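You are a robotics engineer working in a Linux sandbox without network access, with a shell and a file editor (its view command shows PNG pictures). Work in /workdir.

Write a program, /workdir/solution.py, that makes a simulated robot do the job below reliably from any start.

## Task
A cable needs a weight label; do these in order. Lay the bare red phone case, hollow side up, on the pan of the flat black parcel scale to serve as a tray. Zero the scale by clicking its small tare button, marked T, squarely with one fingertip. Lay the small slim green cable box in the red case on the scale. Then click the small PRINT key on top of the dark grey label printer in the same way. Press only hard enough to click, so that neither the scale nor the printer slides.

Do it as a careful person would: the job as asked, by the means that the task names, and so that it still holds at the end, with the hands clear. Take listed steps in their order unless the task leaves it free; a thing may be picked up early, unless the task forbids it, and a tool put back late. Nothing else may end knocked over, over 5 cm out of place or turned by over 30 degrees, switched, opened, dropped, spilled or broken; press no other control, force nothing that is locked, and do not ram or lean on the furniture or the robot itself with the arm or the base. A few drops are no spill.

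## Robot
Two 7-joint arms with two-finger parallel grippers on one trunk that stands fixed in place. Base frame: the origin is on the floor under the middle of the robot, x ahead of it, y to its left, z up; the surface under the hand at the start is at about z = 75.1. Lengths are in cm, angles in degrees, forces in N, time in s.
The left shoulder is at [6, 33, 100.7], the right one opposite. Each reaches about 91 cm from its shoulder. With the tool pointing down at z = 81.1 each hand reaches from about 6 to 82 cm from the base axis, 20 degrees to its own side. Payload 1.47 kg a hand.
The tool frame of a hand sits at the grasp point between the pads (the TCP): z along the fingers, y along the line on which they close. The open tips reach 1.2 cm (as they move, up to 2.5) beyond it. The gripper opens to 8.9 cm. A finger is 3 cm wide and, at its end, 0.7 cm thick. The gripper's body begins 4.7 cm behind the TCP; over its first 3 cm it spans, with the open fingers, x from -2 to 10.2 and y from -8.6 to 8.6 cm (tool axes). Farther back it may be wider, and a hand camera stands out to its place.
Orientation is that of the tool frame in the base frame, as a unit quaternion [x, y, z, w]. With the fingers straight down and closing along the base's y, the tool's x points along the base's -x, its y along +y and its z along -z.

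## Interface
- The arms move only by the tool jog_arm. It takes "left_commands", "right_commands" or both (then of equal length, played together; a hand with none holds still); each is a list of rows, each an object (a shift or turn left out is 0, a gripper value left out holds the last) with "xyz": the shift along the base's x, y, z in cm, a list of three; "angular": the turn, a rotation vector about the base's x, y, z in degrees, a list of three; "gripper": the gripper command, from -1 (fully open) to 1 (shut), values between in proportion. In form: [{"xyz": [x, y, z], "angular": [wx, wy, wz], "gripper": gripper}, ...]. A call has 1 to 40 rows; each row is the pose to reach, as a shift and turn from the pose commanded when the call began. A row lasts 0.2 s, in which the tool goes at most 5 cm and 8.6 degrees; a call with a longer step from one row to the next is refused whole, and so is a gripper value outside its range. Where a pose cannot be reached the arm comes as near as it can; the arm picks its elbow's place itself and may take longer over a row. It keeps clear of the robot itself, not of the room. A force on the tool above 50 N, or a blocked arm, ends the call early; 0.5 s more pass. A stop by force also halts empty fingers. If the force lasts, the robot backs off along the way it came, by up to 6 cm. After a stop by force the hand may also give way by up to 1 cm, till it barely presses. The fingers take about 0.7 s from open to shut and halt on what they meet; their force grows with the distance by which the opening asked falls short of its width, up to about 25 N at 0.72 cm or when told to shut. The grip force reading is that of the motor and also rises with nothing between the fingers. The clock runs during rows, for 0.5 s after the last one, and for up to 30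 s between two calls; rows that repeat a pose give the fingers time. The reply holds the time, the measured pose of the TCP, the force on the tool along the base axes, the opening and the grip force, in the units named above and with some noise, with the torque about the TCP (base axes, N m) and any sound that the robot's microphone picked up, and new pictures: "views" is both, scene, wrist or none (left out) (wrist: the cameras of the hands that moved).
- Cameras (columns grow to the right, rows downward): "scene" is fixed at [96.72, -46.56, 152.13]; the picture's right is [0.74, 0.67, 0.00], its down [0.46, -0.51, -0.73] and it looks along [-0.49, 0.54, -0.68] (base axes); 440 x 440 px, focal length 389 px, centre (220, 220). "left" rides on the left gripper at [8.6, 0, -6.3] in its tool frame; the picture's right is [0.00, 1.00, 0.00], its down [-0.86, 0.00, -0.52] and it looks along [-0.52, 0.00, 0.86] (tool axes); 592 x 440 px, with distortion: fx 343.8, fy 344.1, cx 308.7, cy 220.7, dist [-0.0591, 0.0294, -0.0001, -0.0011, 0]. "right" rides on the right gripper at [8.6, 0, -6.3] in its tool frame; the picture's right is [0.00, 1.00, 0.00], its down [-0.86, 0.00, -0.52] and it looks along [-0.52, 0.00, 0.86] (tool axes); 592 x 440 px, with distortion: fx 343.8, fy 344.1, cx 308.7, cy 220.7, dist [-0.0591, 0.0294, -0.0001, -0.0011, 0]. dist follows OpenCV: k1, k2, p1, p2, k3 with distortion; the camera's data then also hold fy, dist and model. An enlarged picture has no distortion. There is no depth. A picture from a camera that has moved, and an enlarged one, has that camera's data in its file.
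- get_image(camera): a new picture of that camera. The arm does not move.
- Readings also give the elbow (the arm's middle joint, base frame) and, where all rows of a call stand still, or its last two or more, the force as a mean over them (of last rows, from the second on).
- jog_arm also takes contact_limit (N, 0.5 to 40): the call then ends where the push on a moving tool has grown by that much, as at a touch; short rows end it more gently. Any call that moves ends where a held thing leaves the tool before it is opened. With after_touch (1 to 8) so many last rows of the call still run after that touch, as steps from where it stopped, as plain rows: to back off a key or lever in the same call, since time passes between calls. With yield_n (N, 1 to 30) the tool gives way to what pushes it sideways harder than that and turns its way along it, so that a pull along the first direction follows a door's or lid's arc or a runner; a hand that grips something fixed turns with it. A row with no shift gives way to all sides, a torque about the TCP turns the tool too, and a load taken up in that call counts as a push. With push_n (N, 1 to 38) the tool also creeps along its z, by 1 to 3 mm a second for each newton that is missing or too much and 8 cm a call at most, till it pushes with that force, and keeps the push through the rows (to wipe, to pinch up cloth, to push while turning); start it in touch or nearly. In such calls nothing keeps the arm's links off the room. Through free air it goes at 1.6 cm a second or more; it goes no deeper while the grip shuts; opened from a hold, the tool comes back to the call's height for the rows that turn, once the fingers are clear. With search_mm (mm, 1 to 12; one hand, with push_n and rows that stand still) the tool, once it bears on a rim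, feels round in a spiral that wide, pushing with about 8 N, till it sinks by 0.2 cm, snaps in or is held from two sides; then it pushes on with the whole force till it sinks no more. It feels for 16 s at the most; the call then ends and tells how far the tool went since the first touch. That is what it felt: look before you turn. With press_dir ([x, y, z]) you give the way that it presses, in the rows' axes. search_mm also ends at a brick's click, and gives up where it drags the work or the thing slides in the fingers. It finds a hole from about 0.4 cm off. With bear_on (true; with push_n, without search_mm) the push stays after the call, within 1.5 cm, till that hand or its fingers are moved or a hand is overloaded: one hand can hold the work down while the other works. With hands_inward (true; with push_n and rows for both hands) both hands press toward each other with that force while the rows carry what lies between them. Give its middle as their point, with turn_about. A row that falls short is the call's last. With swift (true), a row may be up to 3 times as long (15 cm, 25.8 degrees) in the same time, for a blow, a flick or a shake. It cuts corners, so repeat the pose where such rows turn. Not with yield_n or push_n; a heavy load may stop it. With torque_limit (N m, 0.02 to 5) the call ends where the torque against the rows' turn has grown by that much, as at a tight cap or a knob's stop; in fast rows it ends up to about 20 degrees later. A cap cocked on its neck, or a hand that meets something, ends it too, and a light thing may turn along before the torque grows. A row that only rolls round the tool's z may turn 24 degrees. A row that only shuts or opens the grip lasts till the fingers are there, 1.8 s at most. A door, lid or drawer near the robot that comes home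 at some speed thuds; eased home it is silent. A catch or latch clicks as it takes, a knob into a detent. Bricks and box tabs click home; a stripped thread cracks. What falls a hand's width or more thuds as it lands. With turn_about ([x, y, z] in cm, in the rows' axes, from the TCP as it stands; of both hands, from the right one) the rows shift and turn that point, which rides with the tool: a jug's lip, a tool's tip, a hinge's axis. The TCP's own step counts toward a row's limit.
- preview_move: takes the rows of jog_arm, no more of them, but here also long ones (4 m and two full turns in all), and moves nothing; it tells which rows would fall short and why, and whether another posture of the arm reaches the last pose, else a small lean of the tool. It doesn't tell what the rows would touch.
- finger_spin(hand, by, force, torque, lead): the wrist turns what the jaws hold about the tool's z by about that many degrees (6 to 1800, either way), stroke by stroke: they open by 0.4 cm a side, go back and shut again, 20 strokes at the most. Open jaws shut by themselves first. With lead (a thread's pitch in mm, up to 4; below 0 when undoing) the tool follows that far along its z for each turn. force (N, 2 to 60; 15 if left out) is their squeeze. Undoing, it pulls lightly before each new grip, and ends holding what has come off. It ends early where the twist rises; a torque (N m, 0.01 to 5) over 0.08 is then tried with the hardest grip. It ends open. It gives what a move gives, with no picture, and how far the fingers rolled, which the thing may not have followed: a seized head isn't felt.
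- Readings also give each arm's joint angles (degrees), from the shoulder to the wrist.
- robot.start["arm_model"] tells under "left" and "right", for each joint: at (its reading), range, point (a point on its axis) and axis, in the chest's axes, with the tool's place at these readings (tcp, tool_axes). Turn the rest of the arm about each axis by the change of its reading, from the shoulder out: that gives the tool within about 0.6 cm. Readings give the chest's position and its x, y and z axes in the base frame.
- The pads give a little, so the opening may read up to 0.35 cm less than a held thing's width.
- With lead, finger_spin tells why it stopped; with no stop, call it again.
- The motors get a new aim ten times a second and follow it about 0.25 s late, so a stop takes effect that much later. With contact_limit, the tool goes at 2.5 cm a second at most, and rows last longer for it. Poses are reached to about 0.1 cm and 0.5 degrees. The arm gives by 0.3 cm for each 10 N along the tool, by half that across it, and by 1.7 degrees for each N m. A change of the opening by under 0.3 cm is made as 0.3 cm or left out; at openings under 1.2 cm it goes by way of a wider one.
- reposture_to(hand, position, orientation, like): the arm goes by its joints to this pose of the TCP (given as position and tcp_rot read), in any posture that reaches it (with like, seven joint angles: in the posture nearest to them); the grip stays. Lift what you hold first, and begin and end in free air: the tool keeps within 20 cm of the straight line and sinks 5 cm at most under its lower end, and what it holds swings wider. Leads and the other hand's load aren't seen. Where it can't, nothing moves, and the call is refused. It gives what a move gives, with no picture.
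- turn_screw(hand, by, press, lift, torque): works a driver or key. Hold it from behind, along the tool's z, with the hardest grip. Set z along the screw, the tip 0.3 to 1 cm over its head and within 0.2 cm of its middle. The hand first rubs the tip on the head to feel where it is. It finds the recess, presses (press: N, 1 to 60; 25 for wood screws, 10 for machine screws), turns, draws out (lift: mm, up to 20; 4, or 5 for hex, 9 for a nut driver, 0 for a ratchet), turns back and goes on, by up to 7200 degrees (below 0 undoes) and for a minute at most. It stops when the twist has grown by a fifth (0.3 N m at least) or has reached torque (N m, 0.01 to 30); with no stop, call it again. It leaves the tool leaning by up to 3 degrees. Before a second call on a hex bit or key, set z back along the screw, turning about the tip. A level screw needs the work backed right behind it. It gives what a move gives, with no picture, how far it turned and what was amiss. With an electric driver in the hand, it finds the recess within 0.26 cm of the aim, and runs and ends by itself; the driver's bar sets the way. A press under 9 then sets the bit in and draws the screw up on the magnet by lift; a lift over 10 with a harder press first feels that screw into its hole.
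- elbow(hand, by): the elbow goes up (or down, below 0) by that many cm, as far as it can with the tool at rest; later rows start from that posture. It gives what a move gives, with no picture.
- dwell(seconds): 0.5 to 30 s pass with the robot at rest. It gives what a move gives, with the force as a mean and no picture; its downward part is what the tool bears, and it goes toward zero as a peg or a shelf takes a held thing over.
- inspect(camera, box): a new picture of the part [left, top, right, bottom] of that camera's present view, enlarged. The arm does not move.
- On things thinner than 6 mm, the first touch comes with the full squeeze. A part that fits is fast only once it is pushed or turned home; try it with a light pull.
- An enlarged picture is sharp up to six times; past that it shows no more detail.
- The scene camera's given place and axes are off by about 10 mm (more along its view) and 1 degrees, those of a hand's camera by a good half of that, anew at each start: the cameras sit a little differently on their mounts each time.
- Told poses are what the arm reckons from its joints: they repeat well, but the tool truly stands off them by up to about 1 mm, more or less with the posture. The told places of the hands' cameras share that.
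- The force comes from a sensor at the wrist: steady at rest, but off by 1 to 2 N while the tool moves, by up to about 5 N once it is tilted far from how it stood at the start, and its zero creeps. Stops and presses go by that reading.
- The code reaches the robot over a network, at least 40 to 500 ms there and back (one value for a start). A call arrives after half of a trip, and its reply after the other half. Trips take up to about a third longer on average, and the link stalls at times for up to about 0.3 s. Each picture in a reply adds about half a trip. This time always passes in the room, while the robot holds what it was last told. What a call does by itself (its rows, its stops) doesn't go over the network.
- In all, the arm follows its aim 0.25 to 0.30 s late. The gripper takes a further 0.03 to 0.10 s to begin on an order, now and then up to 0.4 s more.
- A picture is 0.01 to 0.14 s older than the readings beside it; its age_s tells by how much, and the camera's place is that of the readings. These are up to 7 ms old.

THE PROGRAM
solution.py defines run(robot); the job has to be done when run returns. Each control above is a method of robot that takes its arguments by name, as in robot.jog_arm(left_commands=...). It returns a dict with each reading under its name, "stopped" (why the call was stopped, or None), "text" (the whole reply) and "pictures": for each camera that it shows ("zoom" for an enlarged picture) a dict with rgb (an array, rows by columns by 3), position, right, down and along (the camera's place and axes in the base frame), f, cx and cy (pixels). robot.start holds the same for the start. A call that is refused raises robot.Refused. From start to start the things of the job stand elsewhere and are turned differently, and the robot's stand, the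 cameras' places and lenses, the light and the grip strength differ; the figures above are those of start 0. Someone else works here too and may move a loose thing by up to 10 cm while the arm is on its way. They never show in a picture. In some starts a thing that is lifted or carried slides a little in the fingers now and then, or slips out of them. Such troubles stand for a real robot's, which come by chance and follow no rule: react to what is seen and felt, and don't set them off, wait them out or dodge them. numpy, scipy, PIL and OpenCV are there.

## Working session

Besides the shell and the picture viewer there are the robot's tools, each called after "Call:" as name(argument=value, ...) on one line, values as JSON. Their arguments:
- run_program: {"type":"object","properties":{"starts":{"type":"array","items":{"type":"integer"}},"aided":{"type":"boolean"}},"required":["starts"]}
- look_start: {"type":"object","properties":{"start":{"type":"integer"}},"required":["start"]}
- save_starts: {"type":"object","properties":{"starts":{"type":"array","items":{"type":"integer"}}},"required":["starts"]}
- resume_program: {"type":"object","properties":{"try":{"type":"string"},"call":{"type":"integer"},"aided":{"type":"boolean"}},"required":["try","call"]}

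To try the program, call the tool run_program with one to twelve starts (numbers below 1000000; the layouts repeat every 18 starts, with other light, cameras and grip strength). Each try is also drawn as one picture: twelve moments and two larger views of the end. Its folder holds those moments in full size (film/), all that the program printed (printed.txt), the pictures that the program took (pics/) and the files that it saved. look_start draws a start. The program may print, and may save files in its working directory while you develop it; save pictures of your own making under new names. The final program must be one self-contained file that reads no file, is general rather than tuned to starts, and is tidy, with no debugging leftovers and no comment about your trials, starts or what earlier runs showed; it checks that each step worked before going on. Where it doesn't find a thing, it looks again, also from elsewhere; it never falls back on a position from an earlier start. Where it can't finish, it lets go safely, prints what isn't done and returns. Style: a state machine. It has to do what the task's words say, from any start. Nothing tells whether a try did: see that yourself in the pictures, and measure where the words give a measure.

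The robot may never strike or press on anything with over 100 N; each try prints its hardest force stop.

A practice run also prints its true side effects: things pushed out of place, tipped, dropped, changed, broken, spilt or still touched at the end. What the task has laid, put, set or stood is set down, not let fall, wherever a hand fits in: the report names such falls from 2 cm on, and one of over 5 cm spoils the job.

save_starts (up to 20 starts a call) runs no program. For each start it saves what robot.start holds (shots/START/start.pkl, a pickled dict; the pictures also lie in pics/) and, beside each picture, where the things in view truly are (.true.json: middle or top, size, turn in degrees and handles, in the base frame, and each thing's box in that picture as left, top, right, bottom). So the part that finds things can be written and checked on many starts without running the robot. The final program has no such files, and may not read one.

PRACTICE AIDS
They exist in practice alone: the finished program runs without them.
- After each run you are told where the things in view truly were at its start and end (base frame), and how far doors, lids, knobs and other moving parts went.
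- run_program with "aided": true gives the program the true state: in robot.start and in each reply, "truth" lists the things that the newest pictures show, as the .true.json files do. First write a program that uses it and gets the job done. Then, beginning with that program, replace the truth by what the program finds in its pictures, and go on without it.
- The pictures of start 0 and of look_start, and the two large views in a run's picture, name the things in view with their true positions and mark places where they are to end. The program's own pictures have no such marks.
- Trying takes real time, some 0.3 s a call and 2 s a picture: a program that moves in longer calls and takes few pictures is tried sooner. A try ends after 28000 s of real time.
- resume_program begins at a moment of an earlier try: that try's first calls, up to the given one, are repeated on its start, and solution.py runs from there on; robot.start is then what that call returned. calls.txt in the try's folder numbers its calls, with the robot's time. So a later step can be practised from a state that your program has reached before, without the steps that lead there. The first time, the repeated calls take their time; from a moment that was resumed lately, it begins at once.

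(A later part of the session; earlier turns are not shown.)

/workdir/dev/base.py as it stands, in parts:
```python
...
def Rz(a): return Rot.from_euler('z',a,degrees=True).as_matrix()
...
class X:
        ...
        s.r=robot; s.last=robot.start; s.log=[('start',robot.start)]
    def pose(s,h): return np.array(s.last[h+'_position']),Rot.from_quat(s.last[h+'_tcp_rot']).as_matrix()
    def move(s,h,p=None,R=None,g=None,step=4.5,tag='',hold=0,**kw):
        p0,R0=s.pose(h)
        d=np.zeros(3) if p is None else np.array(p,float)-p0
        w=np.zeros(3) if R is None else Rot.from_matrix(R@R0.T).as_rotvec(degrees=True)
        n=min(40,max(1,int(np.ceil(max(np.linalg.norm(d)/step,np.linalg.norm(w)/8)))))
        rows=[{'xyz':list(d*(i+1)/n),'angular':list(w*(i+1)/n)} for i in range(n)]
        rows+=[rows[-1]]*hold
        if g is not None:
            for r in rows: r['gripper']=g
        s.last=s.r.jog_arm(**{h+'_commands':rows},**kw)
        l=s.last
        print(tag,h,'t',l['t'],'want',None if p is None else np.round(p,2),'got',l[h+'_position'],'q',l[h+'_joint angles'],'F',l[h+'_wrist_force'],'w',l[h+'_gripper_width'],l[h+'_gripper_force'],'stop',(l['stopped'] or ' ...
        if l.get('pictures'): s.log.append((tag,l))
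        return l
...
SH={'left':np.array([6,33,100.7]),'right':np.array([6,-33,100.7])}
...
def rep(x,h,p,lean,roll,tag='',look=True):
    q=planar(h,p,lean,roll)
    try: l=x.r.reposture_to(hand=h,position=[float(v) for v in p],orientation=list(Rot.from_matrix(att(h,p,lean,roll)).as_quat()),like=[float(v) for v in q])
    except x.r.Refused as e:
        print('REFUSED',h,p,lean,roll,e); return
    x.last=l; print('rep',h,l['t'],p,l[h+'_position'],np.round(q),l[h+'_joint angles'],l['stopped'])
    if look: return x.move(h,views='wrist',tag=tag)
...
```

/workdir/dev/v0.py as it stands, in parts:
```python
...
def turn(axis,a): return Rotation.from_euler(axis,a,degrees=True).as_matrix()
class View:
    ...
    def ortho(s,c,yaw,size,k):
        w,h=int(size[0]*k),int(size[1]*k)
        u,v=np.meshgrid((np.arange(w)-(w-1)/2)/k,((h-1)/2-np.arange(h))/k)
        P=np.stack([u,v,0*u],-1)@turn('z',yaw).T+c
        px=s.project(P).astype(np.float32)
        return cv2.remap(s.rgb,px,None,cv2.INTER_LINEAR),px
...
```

View /workdir/dev/s.jpg

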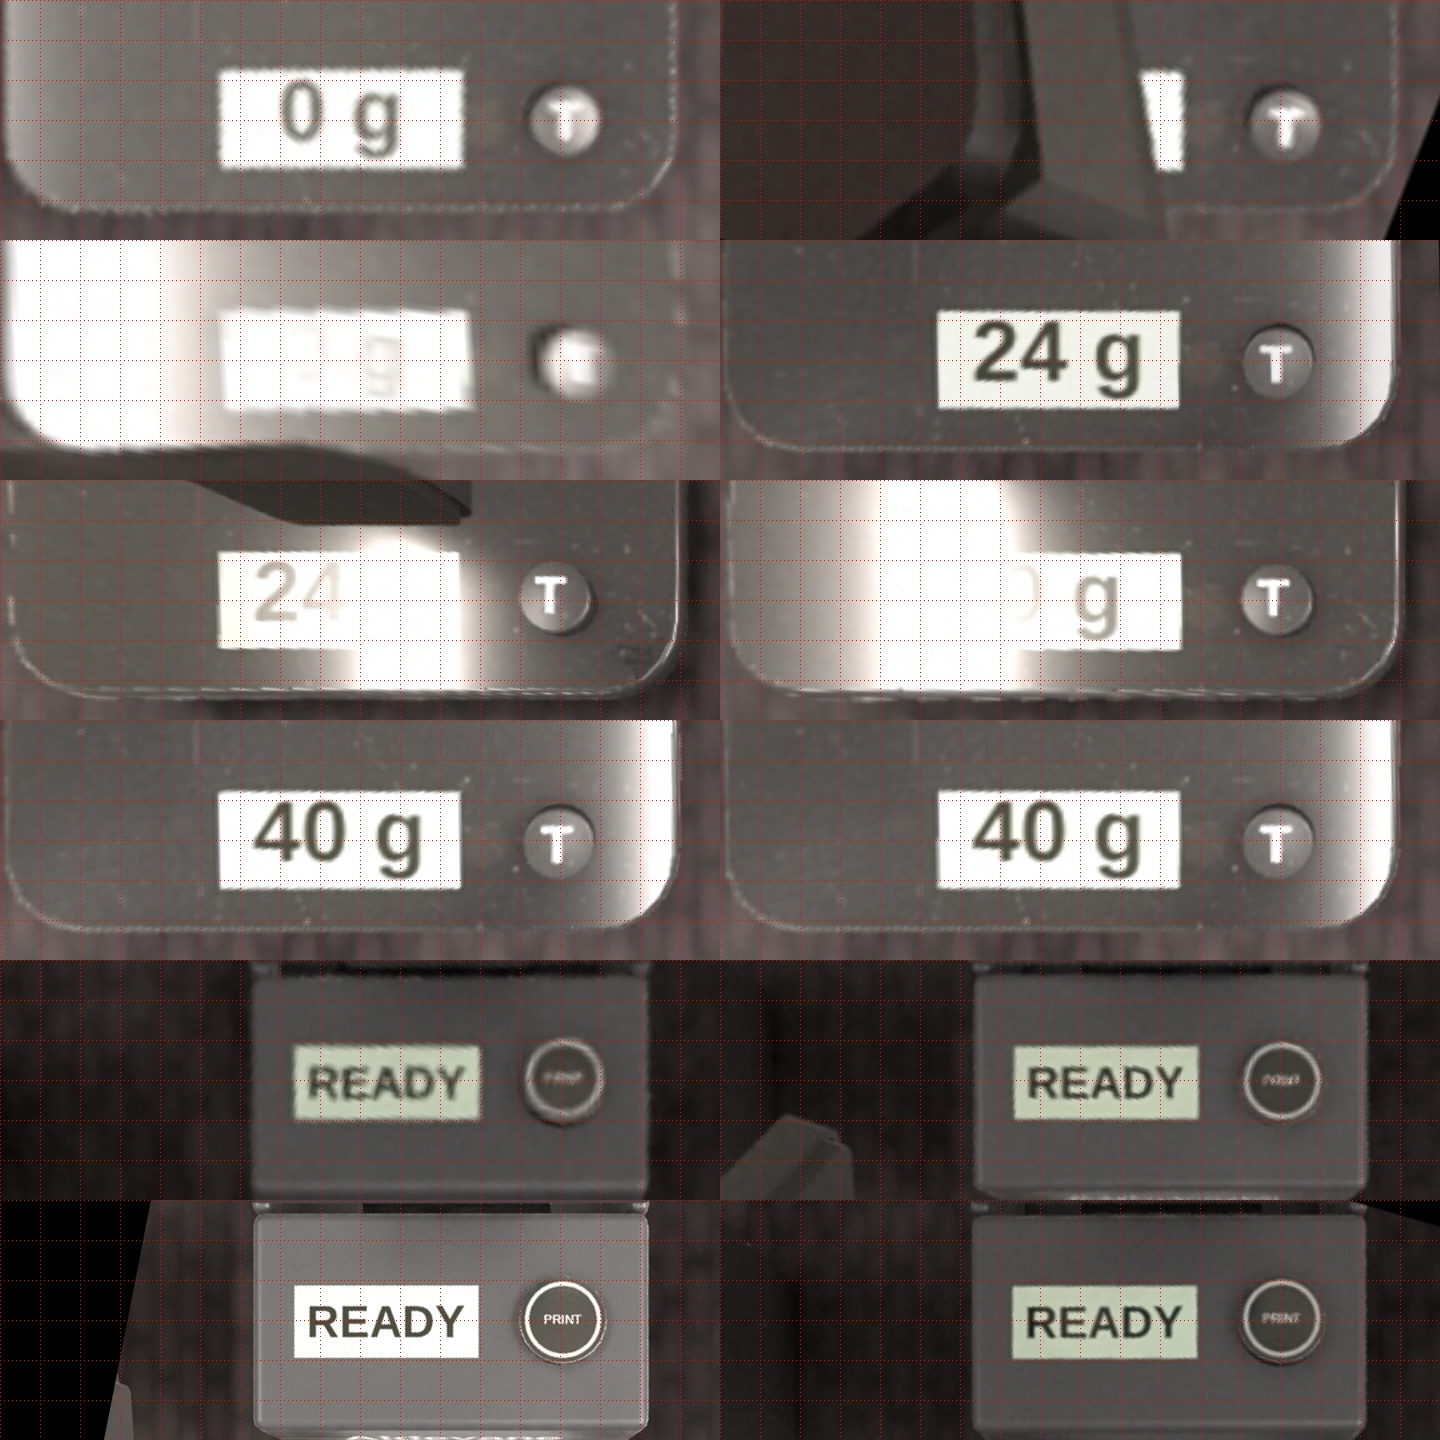

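```bash
cd /workdir; cat > dev/tray.py <<'E'
from v0 import *
L=pickle.load(open('runs/003_start1/log.pkl','rb'))
m=np.array([-0.587,-0.024,-0.689,0.071,0.288,-0.448])
rows=[]
for z in [3.0,4.0,5.0]:
  ims=[]
  for t,l in L:
    if t in('pr1','pr2','pr3','pr4','printed'):
        im=View(l['pictures']['left'],m).ortho(np.array([83.3,5.8,74.1+z])+turn('z',-92)@[-2,-6,0],-92,(12,10),28)[0]
        im[::28,::4]=(255,0,0); im[::4,::28]=(255,0,0); cv2.circle(im,(8*28,0),5,(0,255,0),-1)
        ims.append(im)
  rows.append(np.hstack(ims))
cv2.imwrite('dev/s.jpg',np.vstack(rows)[...,::-1])
E
PYTHONPATH=dev python3 dev/tray.py
```

```text
Traceback (most recent call last):
  File "/workdir/dev/tray.py", line 1, in <module>
    from v0 import *
  File "/workdir/dev/v0.py", line 1, in <module>
    import pickle,cv2,numpy as np,itertools,time
ModuleNotFoundError: No module named 'cv2'
```

View /workdir/dev/s.jpg

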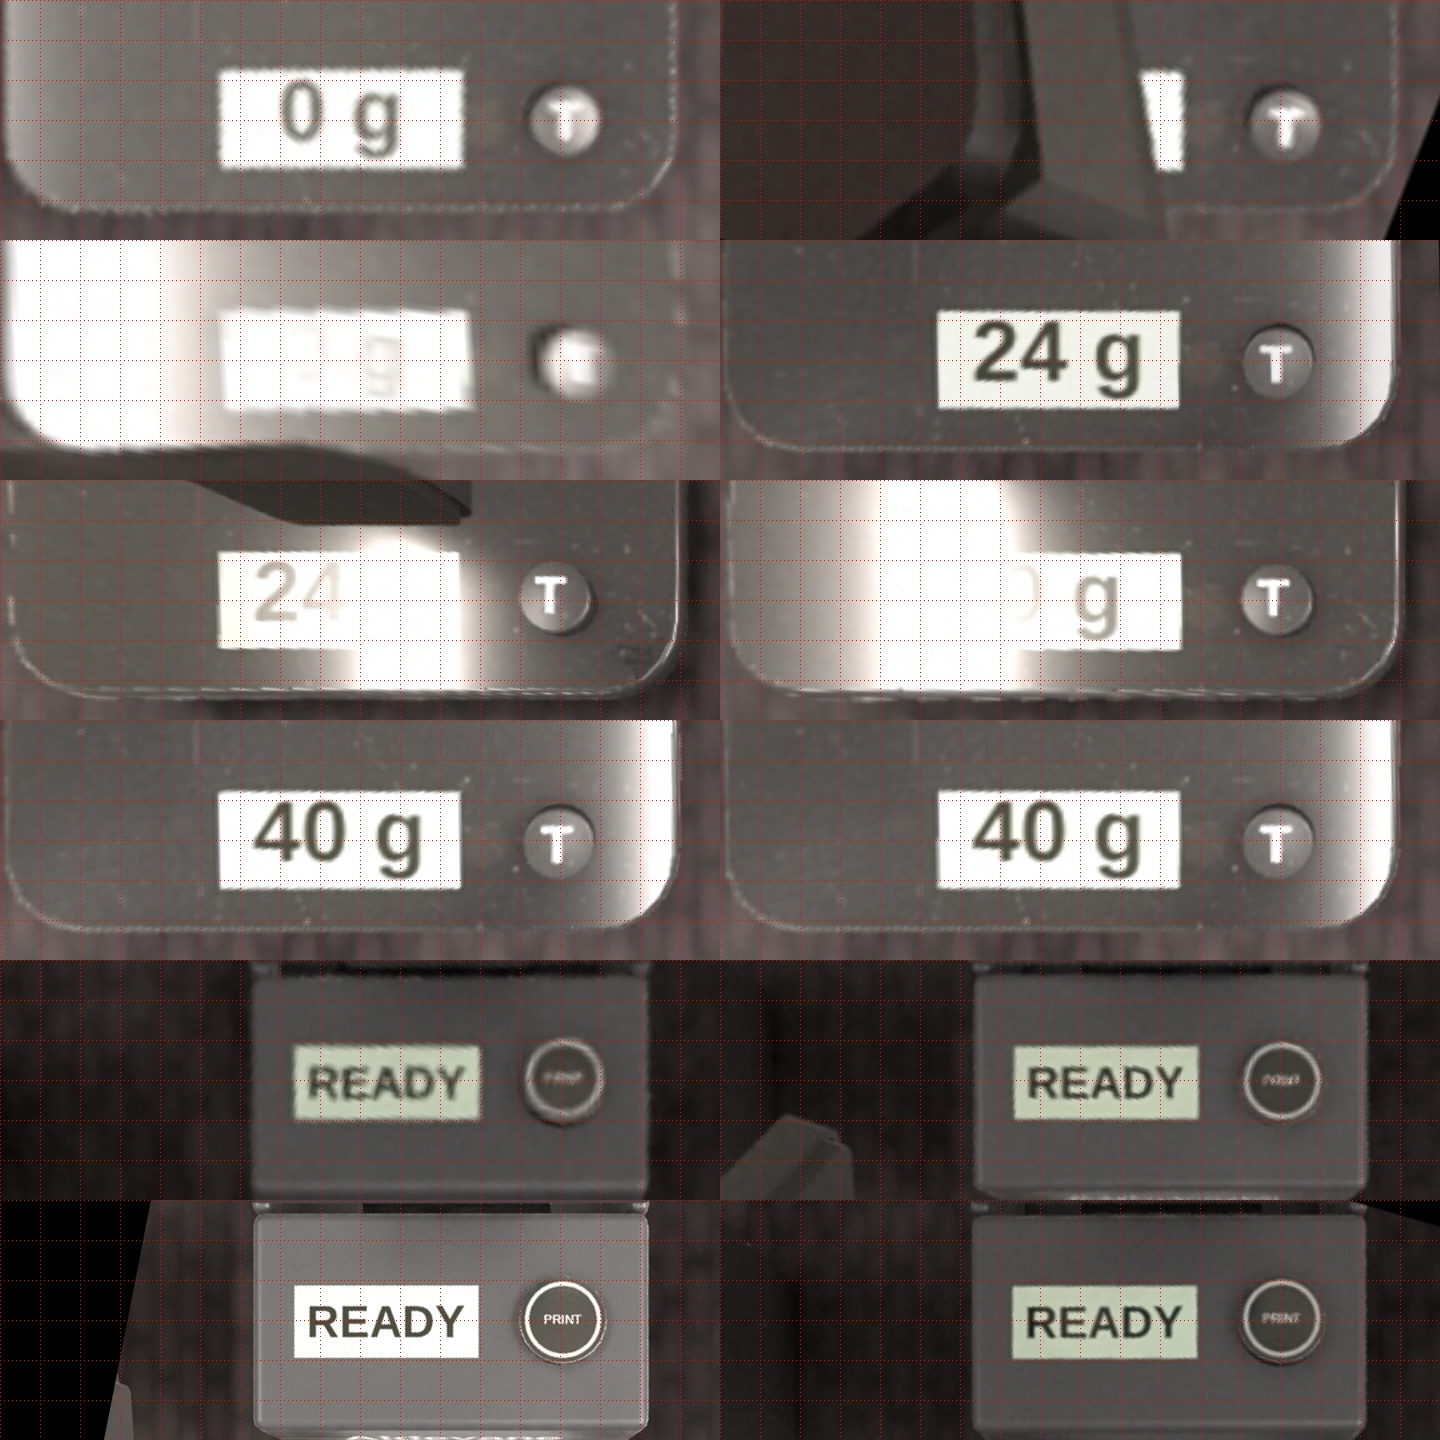

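```bash
cd /workdir; python3 dev/tray.py
```

```text
(no output)
```

View /workdir/dev/s.jpg

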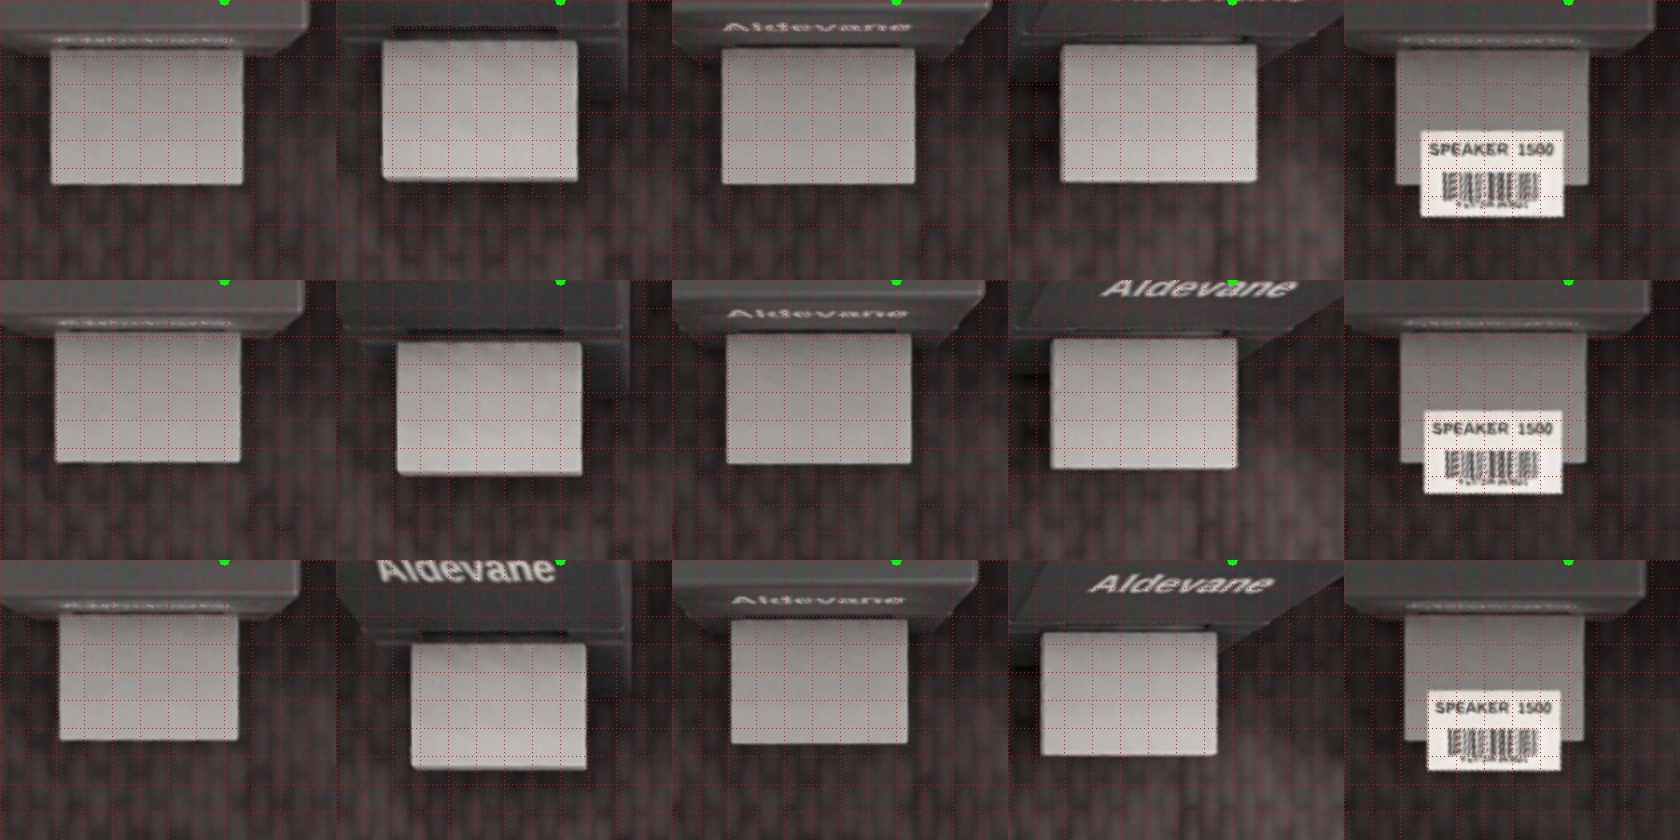

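```bash
cd /workdir; cat dev/base.py > solution.py; cat >> solution.py <<'E'
def run(robot):
    x=X(robot); h='left'
    rep(x,'right',[31,-58,110],0,0,look=False)
    for r in [21,18,15]:
        for roll in [-90,-45,0,45,90]:
            rep(x,h,[6+r,33,92],0,roll,look=False)
            l=robot.preview_move(left_commands=[{'xyz':[0,0,-d]} for d in range(1,17)]); print('   ',r,roll,l['text'])
    for roll in [-40,60]:
        rep(x,h,[35,0,92],0,roll,look=False)
        p0=x.pose(h)[0]
        l=robot.preview_move(left_commands=[{'xyz':list(SH[h]+Rz(-52)@[r,0,-22]-p0)} for r in np.arange(69,74,0.25)]); print('   far',roll,l['text'])
    rep(x,h,[27,33,92],0,80,look=False)
    x.move(h,[27,33,78.5],step=1.5,hold=1,views='both')
    x.move(h,[24,33,78.5],step=1.5,hold=1,views='both')
    x.move(h,[21,33,78.5],step=1.5,hold=1,views='both')
    x.move(h,[35,33,92],step=1.5,hold=1)
E
```

```text
(no output)
```

Call:
run_program(starts=[4], aided=true)

```text
start 4: the program ran to its end; ended at 50 s after 40 calls; force stops 0; side effects: none; picture: runs/004_start4/film.png
truly, at the start (base frame, cm): bare phone case middle [27.4, 15.9, 75.3], turned -16.0 degrees; parcel scale pan top [46.9, -3.2, 76.5], turned -86.0 degrees; cable box middle [27.1, 32.1, 75.6], turned -14.0 degrees; red phone case top [27.4, 15.9, 74.9], turned -16.0 degrees; print key middle [84.5, 15.7, 82.9], slid to -0.0 (shut 0.0, open 0.2); screen glass middle [59.9, -15.3, 75.7], turned -86.0 degrees; parcel scale middle [45.1, -3.3, 75.6], turned -86.0 degrees; customer phone middle [59.9, -15.3, 75.2], turned -86.0 degrees; packed phone case middle [59.1, 14.2, 75.3], turned -86.0 degrees; curing lamp start key middle [82.6, -2.9, 80.9], slid to -0.0 (shut 0.0, open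 0.2); sponge middle [59.9, -28.4, 76.3]; empty yellow-topped sleeve middle [57.9, 27.1, 74.8]; bare phone case middle [54.6, 39.4, 75.3], turned -82.0 degrees; curing lamp drawer middle [85.4, 0.5, 76.0], slid to 0.0 (shut 0.0, open 17.5); curing lamp middle [88.9, 0.7, 77.8], turned -86.0 degrees; bare phone case middle [53.9, 48.9, 75.3], turned -88.0 degrees
truly, at the end (base frame, cm): bare phone case middle [27.4, 15.9, 75.3], turned -16.0 degrees; parcel scale pan top [46.9, -3.2, 76.5], turned -86.0 degrees; parcel scale tare button middle [36.9, -9.4, 76.6], slid to -0.0 (shut 0.0, open 0.2); cable box middle [27.1, 32.1, 75.6], turned -14.0 degrees; red phone case top [27.4, 15.9, 74.9], turned -16.0 degrees; print key middle [84.5, 15.7, 82.9], slid to -0.0 (shut 0.0, open 0.2); bare phone case middle [54.6, 39.4, 75.3], turned -82.0 degrees; empty yellow-topped sleeve middle [57.9, 27.1, 74.8]; bare phone case middle [53.9, 48.9, 75.3], turned -88.0 degrees; packed phone case middle [59.1, 14.2, 75.3], turned -86.0 degrees; sealer time dial middle [64.9, 52.2, 78.1], turned to -45.0 degrees (shut -45.0, open 45.0); parcel scale middle [45.1, -3.3, 75.6], turned -86.0 degrees
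truly, parts that move: print key slides from 0 (shut) to 2 (open) mm: -0 at the start, -0 to -0 on the way, -0 at the end; curing lamp start key slides from 0 (shut) to 2 (open) mm: -0 at the start, -0 to -0 on the way, -0 at the end; curing lamp drawer slides from 0 (shut) to 175 (open) mm: 0 at the start, 0 to 0 on the way, 0 at the end; sealer time dial turns from -45 (shut) to 45 (open) degrees: -45 at the start, -45 to -45 on the way, -45 at the end; parcel scale tare button slides from 0 (shut) to 2 (open) mm: -0 at the start, -0 to -0 on the way, -0 at the end
 -77.3, 0.2, 172.8, 0.1, 84.4, -0.2] None
    15 0 left hand would fall short: row 11, 12, 13, 14, 15, 16 (row 11: joint 2, 4 at its end (1 is at the shoulder); short by 1.1 cm and 0.0 degrees; another posture of the arm reaches the last pose)
rep left 31.2 [21, 33, 92] [21.04, 33.0, 92.02] [ -0. -77.   0. 173.   0.  85.  45.] [-1.2, -77.3, 1.1, 172.8, 1.0, 84.4, 43.9] None
    15 45 left hand would fall short: row 11, 12, 13, 14, 15, 16 (row 11: joint 2, 4 at its end (1 is at the shoulder); short by 1.1 cm and 0.0 degrees; another posture of the arm reaches the last pose)
REFUSED left [21, 33, 92] 0 90 it found no way there; nothing moved
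    15 90 left hand would fall short: row 11, 12, 13, 14, 15, 16 (row 11: joint 2, 4 at its end (1 is at the shoulder); short by 1.1 cm and 0.0 degrees; another posture of the arm reaches the last pose)
rep left 34.8 [35, 0, 92] [35.0, 0.0, 91.97] [ 49.  -3.   0. 128.   0.  55. -40.] [42.2, -2.7, 6.5, 128.1, 0.1, 54.4, -40.0] None
   far -40 left hand would fall short: row 17, 18, 19, 20 (row 17: the arm is stretched; short by 0.5 cm and 0.0 degrees; no clear posture reaches the last pose from here; it does with the tool turned by [-10.0, -11.0, 0.0] degrees about the base axes)
rep left 38.4 [35, 0, 92] [34.96, -0.02, 91.98] [ 49.  -3.   0. 128.   0.  55.  60.] [38.6, -2.7, 10.0, 128.2, 0.6, 54.4, 59.6] None
   far 60 left hand would fall short: row 16, 17, 18, 19, 20 (row 16: the arm is stretched; short by 0.4 cm and 0.0 degrees; no clear posture reaches the last pose from here; it does with the tool turned by [-17.0, -25.0, 0.0] degrees about the base axes)
rep left 40.3 [27, 33, 92] [26.98, 32.98, 91.94] [ -0. -56.   0. 167.   0.  70.  80.] [-1.1, -56.0, 0.7, 166.6, 1.0, 69.5, 79.1] None
 left t 42.9 want [27.  33.  78.5] got [27.04, 33.04, 78.58] q [-1.3, -32.1, 1.8, 180.3, 2.2, 32.0, 78.4] F [0.2, -0.3, -0.1] w 8.88 0.0 stop  {}
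 left t 45.9 want [24.  33.  78.5] got [24.0, 32.95, 78.48] q [41.1, -73.8, -71.3, 180.8, -71.6, 73.4, 121.9] F [0.0, -0.4, -0.1] w 8.88 0.0 stop  {}
 left t 46.8 want [21.  33.  78.5] got [23.49, 32.92, 78.48] q [42.7, -87.5, -77.4, 181.2, -77.5, 87.0, 123.8] F [0.3, -0.4, -0.1] w 8.88 0.0 stop  {'left hand out of reach, approached as far as the arm can': 'row 1 (row 1: joint 4 at its end (1 is at the shoulder); short by 0.5 cm and 0.0 degrees)'}
 left t 50.1 want [35 33 92] got [35.01, 33.08, 92.04] q [76.0, -76.2, -57.9, 149.5, -55.6, 93.1, 130.4] F [-0.1, -0.5, 0.2] w 8.88 0.1 stop  {}
```

```bash
cd /workdir; cut -c1-230 runs/004_start4/printed.txt | head -22
```

```text
rep right 3.6 [31, -58, 110] [30.99, -58.0, 109.98] [-45. -24.   0. 118.   0.  86.   0.] [-43.4, -23.7, -1.2, 118.2, -0.5, 85.5, 0.6] None
rep left 5.6 [27, 33, 92] [27.01, 33.04, 91.98] [ -0. -56.   0. 167.   0.  70. -90.] [1.3, -55.7, -1.2, 166.4, -1.1, 69.6, -89.1] None
    21 -90 every row is in reach
rep left 7.4 [27, 33, 92] [27.01, 33.04, 92.0] [ -0. -56.   0. 167.   0.  70. -45.] [-0.1, -56.1, 0.1, 166.6, 0.0, 69.5, -45.1] None
    21 -45 every row is in reach
rep left 9.1 [27, 33, 92] [27.02, 33.04, 92.01] [ -0. -56.   0. 167.   0.  70.   0.] [-0.6, -56.1, 0.6, 166.6, 0.4, 69.5, -0.4] None
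    21 0 every row is in reach
rep left 10.9 [27, 33, 92] [27.01, 33.04, 92.01] [ -0. -56.   0. 167.   0.  70.  45.] [0.1, -56.1, 0.0, 166.5, -0.1, 69.5, 45.3] None
    21 45 every row is in reach
rep left 12.6 [27, 33, 92] [27.0, 33.04, 92.0] [ -0. -56.   0. 167.   0.  70.  90.] [-1.3, -56.1, 1.2, 166.6, 1.0, 69.6, 89.0] None
    21 90 every row is in reach
rep left 17.0 [24, 33, 92] [24.03, 33.02, 92.03] [ -0. -66.   0. 170.   0.  76. -90.] [-0.5, -66.3, 0.7, 170.0, 0.4, 76.2, -90.3] None
    18 -90 every row is in reach
rep left 18.8 [24, 33, 92] [24.04, 33.0, 92.04] [ -0. -66.   0. 170.   0.  76. -45.] [0.7, -66.2, -0.7, 170.0, -0.6, 76.2, -44.4] None
    18 -45 every row is in reach
rep left 20.6 [24, 33, 92] [24.03, 33.02, 92.04] [ -0. -66.   0. 170.   0.  76.   0.] [-0.1, -66.2, 0.1, 170.0, 0.1, 76.2, -0.1] None
    18 0 every row is in reach
rep left 22.3 [24, 33, 92] [24.03, 33.02, 92.04] [ -0. -66.   0. 170.   0.  76.  45.] [-0.3, -66.2, 0.3, 170.0, 0.2, 76.2, 44.8] None
    18 45 every row is in reach
rep left 24.1 [24, 33, 92] [24.02, 33.0, 92.03] [ -0. -66.   0. 170.   0.  76.  90.] [-1.2, -66.3, 1.2, 170.0, 1.1, 76.2, 89.1] None
    18 90 every row is in reach
REFUSED left [21, 33, 92] 0 -90 it found no way there; nothing moved
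```

```bash
cd /workdir; cat > dev/core.py <<'E'
"""Weigh a cable box in a red phone case on the parcel scale and print its label.

Lengths are in cm, angles in degrees, forces in N.  Only the shapes and colours
of the things are known beforehand: where they are comes from the hand cameras.
The state machine is the class Job at the end of the file.
"""
import itertools
from collections import Counter
from enum import Enum, auto
from typing import NamedTuple

import cv2
import numpy as np
from scipy.ndimage import gaussian_filter1d
from scipy.optimize import least_squares
from scipy.signal import find_peaks
from scipy.spatial.transform import Rotation

# The robot.
SHOULDER = np.array([6.0, 33.0, 100.7])   # the left one
UPPER_ARM, FOREARM = 29.77, 35.12
UPPER_ARM_BEND, ELBOW_BEND = 10.2, 22.9   # built into the links
WRIST_BACK, WRIST_ASIDE = 24.7, 7.6       # the wrist, from the TCP
MIN_STRETCH, MAX_STRETCH = 13.0, 64.2     # shoulder to wrist
MAX_ROLL = 155.0
HAND_CAMERA = np.array([8.6, 0.0, -6.3])
HAND_CAMERA_AXIS = np.array([-0.517, 0.0, 0.856])
FULL_OPENING = 8.88
FINGER_WIDTH, FINGER_THICKNESS = 3.0, 0.7
NOMINAL_COUNTER = 75.0

# Views over the left half of the work space: x, y, z, lean, roll.
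SURVEY_VIEWS = [(45, 0, 102, 0, -60), (60, 8, 106, 31, 0), (40, 8, 108, 31, 0),
                (50, 25, 102, 0, 100), (40, 42, 108, 31, 0)]
SEARCH_VIEWS = [(32, 52, 112, 25, 0), (50, 40, 114, 40, 0), (34, 12, 112, 15, 0),
                (62, 15, 112, 50, 0), (48, -5, 110, 40, 0)]

UP = np.array([0.0, 0.0, 1.0])
FINGERS_DOWN = np.diag([1.0, -1.0, -1.0])


class Setback(Exception):
    """A step did not work; it may be tried again."""


# ---------------------------------------------------------------- geometry

def turn(axis, angle):
    return Rotation.from_euler(axis, angle, degrees=True).as_matrix()


def rotation(vector):
    return Rotation.from_rotvec(vector, degrees=True).as_matrix()


def heading(vector):
    return np.degrees(np.arctan2(vector[1], vector[0]))


def corners(xs, ys, zs):
    return np.array(list(itertools.product(xs, ys, zs)), float)


def bounding_rectangle(points):
    """Middle, length, width and heading of the least rectangle round points, from above."""
    middle, (a, b), angle = cv2.minAreaRect(points[:, :2].astype(np.float32))
    return middle, max(a, b), min(a, b), angle if a > b else angle + 90


def tip_reach(opening):
    """How far the fingertips stand beyond the TCP at this opening."""
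    return np.interp(opening, [0, 3.6, 5.3, 7.1, 8.0, 8.9], [2.45, 2.45, 2.25, 1.83, 1.56, 1.22])


class Pose(NamedTuple):
    at: np.ndarray
    axes: np.ndarray

    def point(self, local):
        return self.at + np.asarray(local) @ self.axes.T

    def local(self, point):
        return (np.asarray(point) - self.at) @ self.axes

    def __matmul__(self, other):
        return Pose(self.point(other.at), self.axes @ other.axes)

    def inverse(self):
        return Pose(-self.at @ self.axes, self.axes.T)

    def shifted(self, by):
        return Pose(self.at + by, self.axes)

    def raised(self, by):
        return self.shifted(by * UP)

    def levelled(self):
        return Pose(self.at, turn('z', heading(self.axes[:, 0])))

    @property
    def tilt(self):
        return np.degrees(np.arccos(min(1.0, abs(self.axes[2, 2]))))


# ---------------------------------------------------------------- cameras

class View:
    """One picture of a hand camera, corrected for how the camera sits on its mount."""

    def __init__(self, picture, arm):
        self.rgb = picture['rgb']
        self.grey = cv2.cvtColor(self.rgb, cv2.COLOR_RGB2GRAY)
        self.focal = np.array([picture['f'], picture.get('fy', picture['f'])])
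        self.centre = np.array([picture['cx'], picture['cy']]) - 0.5
        self.distortion = np.array(picture.get('dist', np.zeros(5)), float)
        axes = np.array([picture['right'], picture['down'], picture['along']]).T
        self.told = Pose(np.array(picture['position']), Rotation.from_matrix(axes).as_matrix())
        self.arm, self.tool, self.opening = arm, arm.pose, arm.opening

    @property
    def camera(self):
        return self.told @ self.arm.mount

    def project(self, points):
        seen = self.camera.local(points)
        depth = np.maximum(seen[..., 2], 0.5)
        x, y = seen[..., 0] / depth, seen[..., 1] / depth
        k1, k2, p1, p2, k3 = self.distortion
        r2 = np.minimum(x * x + y * y, 4.0)
        radial = 1 + r2 * (k1 + r2 * (k2 + r2 * k3))
        bent = np.stack([x * radial + 2 * p1 * x * y + p2 * (r2 + 2 * x * x),
                         y * radial + 2 * p2 * x * y + p1 * (r2 + 2 * y * y)], -1)
        return bent * self.focal + self.centre

    def rays(self, pixels):
        """Unit rays through the pixels, in the camera's axes."""
        bent = (np.reshape(pixels, (-1, 1, 2)) - self.centre) / self.focal
        flat = cv2.undistortPoints(bent, np.eye(3), self.distortion)[:, 0]
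        rays = np.c_[flat, np.ones(len(flat))]
        return rays / np.linalg.norm(rays, axis=1, keepdims=True)

    def on_plane(self, pixels, height):
        camera = self.camera
        rays = self.rays(pixels) @ camera.axes.T
        return camera.at + rays * (height - camera.at[2]) / np.minimum(rays[:, 2:], -0.05)

    def grid(self, pose, size, density):
        """The pixels that show a rectangle lying at pose, with density samples a cm."""
        columns, rows = (np.arange(n) - (n - 1) / 2 for n in np.round(np.multiply(size, density)))
        x, y = np.meshgrid(columns / density, -rows / density)
        return self.project(pose.point(np.stack([x, y, 0 * x], -1))).astype(np.float32)

    def patch(self, pose, size, density):
        """That rectangle as seen from straight above."""
        grid = self.grid(pose, size, density)
        return cv2.remap(self.grey.astype(np.float32), grid, None, cv2.INTER_LINEAR)

    def fill(self, pixels):
        """Mask of the convex hull of the pixels."""
        mask = np.zeros(self.grey.shape, np.uint8)
        cv2.fillConvexPoly(mask, cv2.convexHull(np.round(pixels).astype(np.int32)), 1)
        return mask > 0

    def unobstructed(self):
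        """Mask of the picture without its border and the hand's own fingers."""
        mask = np.zeros(self.grey.shape, bool)
        mask[3:-3, 3:-3] = True
        pad, tip = self.opening / 2, tip_reach(self.opening)
        across = (-FINGER_WIDTH / 2 - 0.2, FINGER_WIDTH / 2 + 0.2)
        parts = [corners(across, (pad - 0.2, pad + 0.9), (tip + 0.2, tip - 4.5)),
                 corners(across, (pad, pad + 1.8), (tip - 0.6, tip - 4.5)),
                 corners(across, (pad - 1.0, 8.8), (tip - 3.8, tip - 7.0))]
        for part, side in itertools.product(parts, (1, -1)):
            mask &= ~self.fill(self.project(self.tool.point(part * [1, side, 1])))
        return mask


def match_views(views):
    """Rays to spots that two views both show: (view, other view, its rays, the other's rays)."""
    sift = cv2.SIFT_create(2500, contrastThreshold=0.015, enable_precise_upscale=True)
    counter = Pose(np.array([50.0, 0.0, NOMINAL_COUNTER]), np.eye(3))
    density, features, matches = 9, [], []
    for view in views:
        grid = view.grid(counter, (70, 90), density)
        mask = cv2.remap(view.unobstructed().astype(np.uint8), grid, None, cv2.INTER_NEAREST)
        spots, looks = sift.detectAndCompute(cv2.remap(view.grey, grid, None, cv2.INTER_LINEAR), mask)
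        if len(spots) > 10:
            places = np.float32([spot.pt for spot in spots])
            rays = view.rays(cv2.remap(grid, places[None], None, cv2.INTER_LINEAR))
            features.append((view, places / density, looks, rays))
    for first, second in itertools.combinations(features, 2):
        (a, places_a, looks_a, rays_a), (b, places_b, looks_b, rays_b) = first, second
        pairs = [(best.queryIdx, best.trainIdx)
                 for best, other in cv2.BFMatcher().knnMatch(looks_a, looks_b, k=2)
                 if best.distance < 0.75 * other.distance
                 and np.linalg.norm(places_a[best.queryIdx] - places_b[best.trainIdx]) < 6]
        if pairs and np.linalg.norm(a.told.at - b.told.at) > 8:
            i, j = np.transpose(pairs)
            matches.append((a, b, rays_a[i], rays_b[j]))
    return matches


def calibrate(views):
    """The camera mount that makes the views' rays meet, and the height of the counter."""
    matches = match_views(views)
    if sum(len(match[2]) for match in matches) < 100:
        raise Setback('too little detail in view to calibrate a camera')

    def mount(values):
        return Pose(values[:3], rotation(values[3:]))

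    def meet(values):
        gaps, heights = [], []
        for a, b, rays_a, rays_b in matches:
            first, second = a.told @ mount(values), b.told @ mount(values)
            u, v, base = rays_a @ first.axes.T, rays_b @ second.axes.T, second.at - first.at
            normal = np.cross(u, v)
            sine = np.maximum(np.linalg.norm(normal, axis=1), 1e-6)
            gaps.append(normal @ base / sine)
            heights.append(first.at[2] + u[:, 2] * np.sum(np.cross(base, v) * normal, 1) / sine ** 2)
        return np.concatenate(gaps), np.concatenate(heights)

    values = np.zeros(6)
    for tolerance in (0.5, 0.15, 0.05):
        values = least_squares(lambda x: meet(x)[0], values, loss='cauchy', f_scale=tolerance).x
    gaps, heights = meet(values)
    heights = heights[np.abs(gaps) < 0.1]
    if len(heights) < 0.5 * len(gaps):
        raise Setback('the views of a camera do not agree')
    # The counter is the lowest level on which many of the spots lie.
    counts, levels = np.histogram(heights, np.arange(-8, 8, 0.05) + NOMINAL_COUNTER)
    counts = gaussian_filter1d(counts.astype(float), 2.5)
    peaks = find_peaks(counts, height=0.3 * counts.max())[0]
    if not len(peaks):
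        raise Setback('the counter was not seen')
    return mount(values), np.median(heights[np.abs(heights - levels[peaks[0]]) < 0.25])


# ---------------------------------------------------------------- loose things

class Sighting(NamedTuple):
    pose: Pose          # the middle of the underside; x along the length, z up
    size: tuple         # length, width and height as it lies
    outlines: list      # (view, pixels on the outline) behind this pose
    overlap: float      # of the fitted shape and the coloured patch
    visible: float      # share of the shape that is in plain view


class Thing:
    """A block of one colour, found by fitting its shape to the outline of that colour."""

    def __init__(self, name, sizes, rounding, masks, spare, tip_gap):
        self.name, self.sizes, self.rounding, self.masks = name, sizes, rounding, masks
        self.spare = spare        # opening beyond its width with which to go round it
        self.tip_gap = tip_gap    # height of the gripping fingertips over its underside
        self.seen = None

    def shape(self, size):
        angles = np.radians(np.linspace(0, 90, 5))
        arc = (np.array(size[:2]) / 2 - self.rounding
               + self.rounding * np.c_[np.cos(angles), np.sin(angles)])
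        quarter = np.c_[arc, np.full(len(arc), size[2])]
        return np.concatenate([quarter * signs for signs in corners((1, -1), (1, -1), (0, 1))])

    def fit(self, outlines, guess, size):
        """The pose near guess at which the shape has these outlines."""
        shape = self.shape(size)

        def pose(values):
            return guess @ Pose(values[:3], rotation(values[3:6]))

        def misfit(values):
            points, fringe = pose(values).point(shape), values[6]
            errors = [values * [0.05, 0.05, 1.0, 0.4, 0.4, 0.01, 2.0]]
            for view, outline in outlines:
                pixels = view.project(points)
                hull = pixels[cv2.convexHull(pixels.astype(np.float32), returnPoints=False)[:, 0]]
                normals = (np.roll(hull, -1, 0) - hull)[:, ::-1] * [1, -1]
                normals /= np.maximum(np.linalg.norm(normals, axis=1, keepdims=True), 1e-9)
                outside = np.max(outline @ normals.T - np.sum(hull * normals, 1), 1) - fringe
                errors.append(outside / (1 + outside ** 2) ** 0.3)
            return np.concatenate(errors)

        return pose(least_squares(misfit, np.zeros(7), x_scale=[1, 1, 1, 8, 8, 8, 2], max_nfev=40).x)

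    def patches(self, view, clear):
        """Patches of the thing's colour: (hull, pixels that lie on the thing's own outline)."""
        for mask, core in self.masks(cv2.GaussianBlur(view.rgb.astype(np.float32), (0, 0), 0.7)):
            mask = cv2.morphologyEx(mask.astype(np.uint8), cv2.MORPH_CLOSE, np.ones((3, 3)))
            mask &= cv2.dilate(clear.astype(np.uint8), np.ones((5, 5)))
            for contour in cv2.findContours(mask, cv2.RETR_EXTERNAL, cv2.CHAIN_APPROX_NONE)[0]:
                hull = cv2.convexHull(contour)
                if cv2.contourArea(hull) < 300 or core[view.fill(hull) & (mask > 0)].mean() < 0.12:
                    continue
                outline = [(x, y) for x, y in contour[::1 + len(contour) // 250, 0].tolist()
                           if clear[y, x] and cv2.pointPolygonTest(hull, (x, y), True) < 2]
                if len(outline) > 25:
                    yield hull, np.array(outline, float)

    def guesses(self, view, hull, counter):
        for size in self.sizes:
            middle, length, width, angle = bounding_rectangle(view.on_plane(hull, counter + size[2]))
            if 0.3 * size[0] < length < 1.5 * size[0] and 0.3 * size[1] < width < size[1] + 5:
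                for extra in (0,) if length > 0.7 * size[0] else (0, 90):
                    yield Pose(np.array([*middle, counter]), turn('z', angle + extra)), size

    def find(self, view, counter, expected=None):
        """The best sighting in this view, or None; expected is a (pose, size) to start from."""
        clear, found = view.unobstructed(), []
        for hull, outline in self.patches(view, clear):
            patch = view.fill(hull) & clear
            for guess, size in [expected] if expected else self.guesses(view, hull, counter):
                pose = self.fit([(view, outline)], guess, size)
                pixels = view.project(pose.point(self.shape(size)))
                drawn = view.fill(pixels) & clear
                overlap = np.sum(drawn & patch) / np.sum(drawn | patch)
                visible = drawn.sum() / max(1.0, cv2.contourArea(cv2.convexHull(np.float32(pixels))))
                if overlap > 0.82 and visible > 0.3 and -1.5 < pose.at[2] - counter < 9:
                    found.append(Sighting(pose, size, [(view, outline)], overlap, min(1.0, visible)))
        return max(found, key=lambda s: s.overlap + 0.1 * s.visible - 0.002 * s.pose.tilt, default=None)


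def red_masks(rgb):
    """Wide and strict masks of red, each with the deep red that pink never shows."""
    red, green, blue = cv2.split(rgb)
    excess = red - np.maximum(green, blue)
    reddish = (excess > 22) & (np.abs(blue - green) < 0.5 * excess)
    deep = reddish & (excess > 0.56 * red)
    return [(reddish & (excess > share * red), deep) for share in (0.3, 0.48)]


def green_masks(rgb):
    """Mask of green, with the strong yellowish green that teal never shows."""
    red, green, blue = cv2.split(rgb)
    greenish = (green - red > 0.12 * green + 4) & (green - blue > 0.3 * green + 8)
    return [(greenish, greenish & (green - blue > 0.42 * green) & (green - red > 0.2 * green))]


# ---------------------------------------------------------------- scale and printer

class Device:
    """A machine with a pale display and a round key to the right of it.

    Its pose is that of the top of the key: x to the right, y to the back, z up.
    """

    KEY_HEIGHT, KEY_TRAVEL = 0.25, 0.2
    DENSITY = 24

    def __init__(self, name, height, display, key_offset, mark, mark_size, bulk):
        self.name, self.height, self.display, self.key_offset = name, height, display, key_offset
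        self.bulk = bulk          # blocks (least corner, greatest corner) to keep the idle finger off
        self.mark_size = mark_size
        ticks = np.arange(round(mark_size * self.DENSITY)) / self.DENSITY
        ticks -= ticks.mean()
        drawn = mark(*np.meshgrid(ticks, -ticks)).astype(np.float32)
        self.mark = self.strokes(cv2.GaussianBlur(drawn, (0, 0), 1.2))
        self.pose = None

    @staticmethod
    def strokes(patch):
        return cv2.GaussianBlur(patch, (0, 0), 1.0) - cv2.GaussianBlur(patch, (0, 0), 5.0)

    def displays(self, view, height):
        """Pale rectangles of the display's size: (misfit, middle, heading)."""
        for level in range(70, 251, 15):
            bright = (view.grey > level).astype(np.uint8)
            for contour in cv2.findContours(bright, cv2.RETR_LIST, cv2.CHAIN_APPROX_SIMPLE)[0]:
                if cv2.contourArea(contour) < 150:
                    continue
                points = view.on_plane(cv2.convexHull(contour), height)
                middle, length, width, angle = bounding_rectangle(points)
                misfit = np.abs(np.subtract((length, width), self.display)).max()
                if misfit < 0.35 and cv2.contourArea(np.float32(points[:, :2])) > 0.9 * length * width:
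                    yield misfit, np.array([*middle, height]), angle

    def find(self, view, counter):
        """The pose at which this view shows the display with the key's mark beside it, or None."""
        best, found, slack = 0.55, None, 0.375
        for misfit, middle, angle in self.displays(view, counter + self.height):
            for axes in turn('z', angle), turn('z', angle + 180):
                key = Pose(middle + axes @ [self.key_offset, 0, self.KEY_HEIGHT], axes)
                patch = view.patch(key, [self.mark_size + 2 * slack] * 2, self.DENSITY)
                scores = cv2.matchTemplate(self.strokes(patch), self.mark, cv2.TM_CCOEFF_NORMED)
                _, score, _, (column, row) = cv2.minMaxLoc(scores)
                if score - 0.3 * misfit > best:
                    at = key.point([column / self.DENSITY - slack, slack - row / self.DENSITY, 0])
                    best, found = score - 0.3 * misfit, Pose(at, turn('z', heading(at - middle)))
        return found

    def text_width(self, view):
        """Width of the centred text on the display, or None where glare hides some of it."""
        middle = self.pose @ Pose(np.array([-self.key_offset, 0, -self.KEY_HEIGHT]), np.eye(3))
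        patch = view.patch(middle, np.subtract(self.display, 0.5), self.DENSITY)
        darkest = cv2.GaussianBlur(patch, (0, 0), 0.8).min(axis=0)
        paper = np.percentile(patch, 75)
        contrast = paper - darkest.min()
        if contrast < 0.3 * paper:
            return None
        inked = np.flatnonzero(darkest < paper - 0.45 * contrast)
        left, right = (inked[[0, -1]] - (len(darkest) - 1) / 2) / self.DENSITY
        return right - left if abs(left + right) < 0.45 else None


class Scale(Device):
    PAN = Pose(np.array([-5.6, 10.3, -Device.KEY_HEIGHT]), np.eye(3))
    FOCUS = (-5.0, 7.0, 0.0)

    def __init__(self):
        super().__init__('scale', 1.8, (6.0, 2.4), 5.55, self.letter_t, 1.25,
                         [((-14.2, -2.5, -2.1), (3.0, 19.6, 2.0))])

    @staticmethod
    def letter_t(x, y):
        return (np.abs(y - 0.03) < 0.46) & (np.abs(x) < np.where(y > 0.31, 0.39, 0.1))

    def read(self, view):
        """'zero' for "0 g", 'loaded' for a weight of more digits, None if unreadable."""
        width = self.text_width(view)
        if width is None or width < 2.5:
            return None
        return 'zero' if width < 3.4 else 'loaded'


class Printer(Device):
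    LABEL_END = Pose(np.array([-2.7, -8.1, -5.25]), np.eye(3))
    FOCUS = (-2.5, -2.0, 0.0)

    def __init__(self):
        super().__init__('printer', 8.2, (4.6, 1.8), 4.4, self.ring, 2.25,
                         [((-7.9, -2.9, -8.5), (2.2, 12.0, 1.3)),
                          ((-6.2, -8.8, -8.5), (0.7, -2.9, -5.2))])

    @staticmethod
    def ring(x, y):
        return (np.abs(np.hypot(x, y) - 0.91) < 0.06) + 0.4 * ((np.abs(x) < 0.45) & (np.abs(y) < 0.1))

    def read(self, view):
        """'label' if a white label sticks out over the end of the chute, else 'empty'."""
        beyond = self.LABEL_END.shifted([0, -1.6, 0])
        label, counter = (view.patch(self.pose @ place, (4.4, 0.6), self.DENSITY)
                          for place in (self.LABEL_END, beyond))
        return 'label' if np.percentile(label, 70) > np.percentile(counter, 70) + 45 else 'empty'


# ---------------------------------------------------------------- arms

class Arm:
    """One arm with its gripper and camera.

    Attitudes are told by lean (of the fingers, away from the shoulder) and roll
    (of the camera round the fingers, 0 on the side away from the shoulder).
    """

    def __init__(self, robot, name):
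        self.robot, self.name = robot, name
        self.side = 1 if name == 'left' else -1
        self.shoulder = SHOULDER * [1, self.side, 1]
        self.reply = robot.start
        self.mount = Pose(np.zeros(3), np.eye(3))
        self.asked_opening = FULL_OPENING

    @property
    def pose(self):
        return Pose(np.array(self.reply[self.name + '_position']),
                    Rotation.from_quat(self.reply[self.name + '_tcp_rot']).as_matrix())

    @property
    def opening(self):
        return self.reply[self.name + '_gripper_width']

    @property
    def holding(self):
        return self.opening > self.asked_opening + 0.08 and self.reply[self.name + '_gripper_force'] > 2

    def distance(self, point):
        return np.linalg.norm((point - self.shoulder)[:2])

    def attitude(self, point, lean, roll):
        outward = turn('z', heading(point - self.shoulder))
        return outward @ turn('y', -lean) @ turn('z', roll) @ FINGERS_DOWN

    def own_side(self, x, y, z, lean, roll):
        """A pose told for the left arm, mirrored for the right one."""
        at = np.array([x, self.side * y, z], float)
        return Pose(at, self.attitude(at, lean, self.side * roll))

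    def aimed_at(self, point, lean, roll, distance):
        axes = self.attitude(point, lean, roll)
        return Pose(point - axes @ (HAND_CAMERA + distance * HAND_CAMERA_AXIS), axes)

    def wrist(self, pose):
        """Where the wrist is, from the shoulder, with the tool at pose."""
        across = pose.local(self.shoulder) * [1, 1, 0]
        return pose.point(WRIST_ASIDE * across / np.linalg.norm(across) - WRIST_BACK * UP) - self.shoulder

    def stretch(self, pose):
        return np.linalg.norm(self.wrist(pose))

    def roll(self, pose):
        return heading(turn('z', -heading(pose.at - self.shoulder)) @ pose.axes[:, 0])

    def within_reach(self, pose):
        """The pose, drawn in level toward the shoulder as far as the arm's length demands."""
        wrist = self.wrist(pose)
        level = np.linalg.norm(wrist[:2])
        excess = level - np.sqrt(MAX_STRETCH ** 2 - wrist[2] ** 2)
        return pose.shifted(-max(0.0, excess) / level * wrist * [1, 1, 0])

    def posture(self, pose):
        """Joint angles near pose with the elbow up and the arm in one upright plane."""
        wrist = self.wrist(pose)
        span = np.linalg.norm(wrist)
        cosines = [(UPPER_ARM ** 2 + span ** 2 - FOREARM ** 2) / (2 * UPPER_ARM * span),
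                   (span ** 2 - UPPER_ARM ** 2 - FOREARM ** 2) / (2 * UPPER_ARM * FOREARM),
                   wrist[2] / span]
        lift, fold, slope = np.degrees(np.arccos(np.clip(cosines, -1, 1)))
        shoulder, elbow = slope - lift - UPPER_ARM_BEND, fold + ELBOW_BEND
        fingers = turn('z', -heading(wrist)) @ pose.axes[:, 2]
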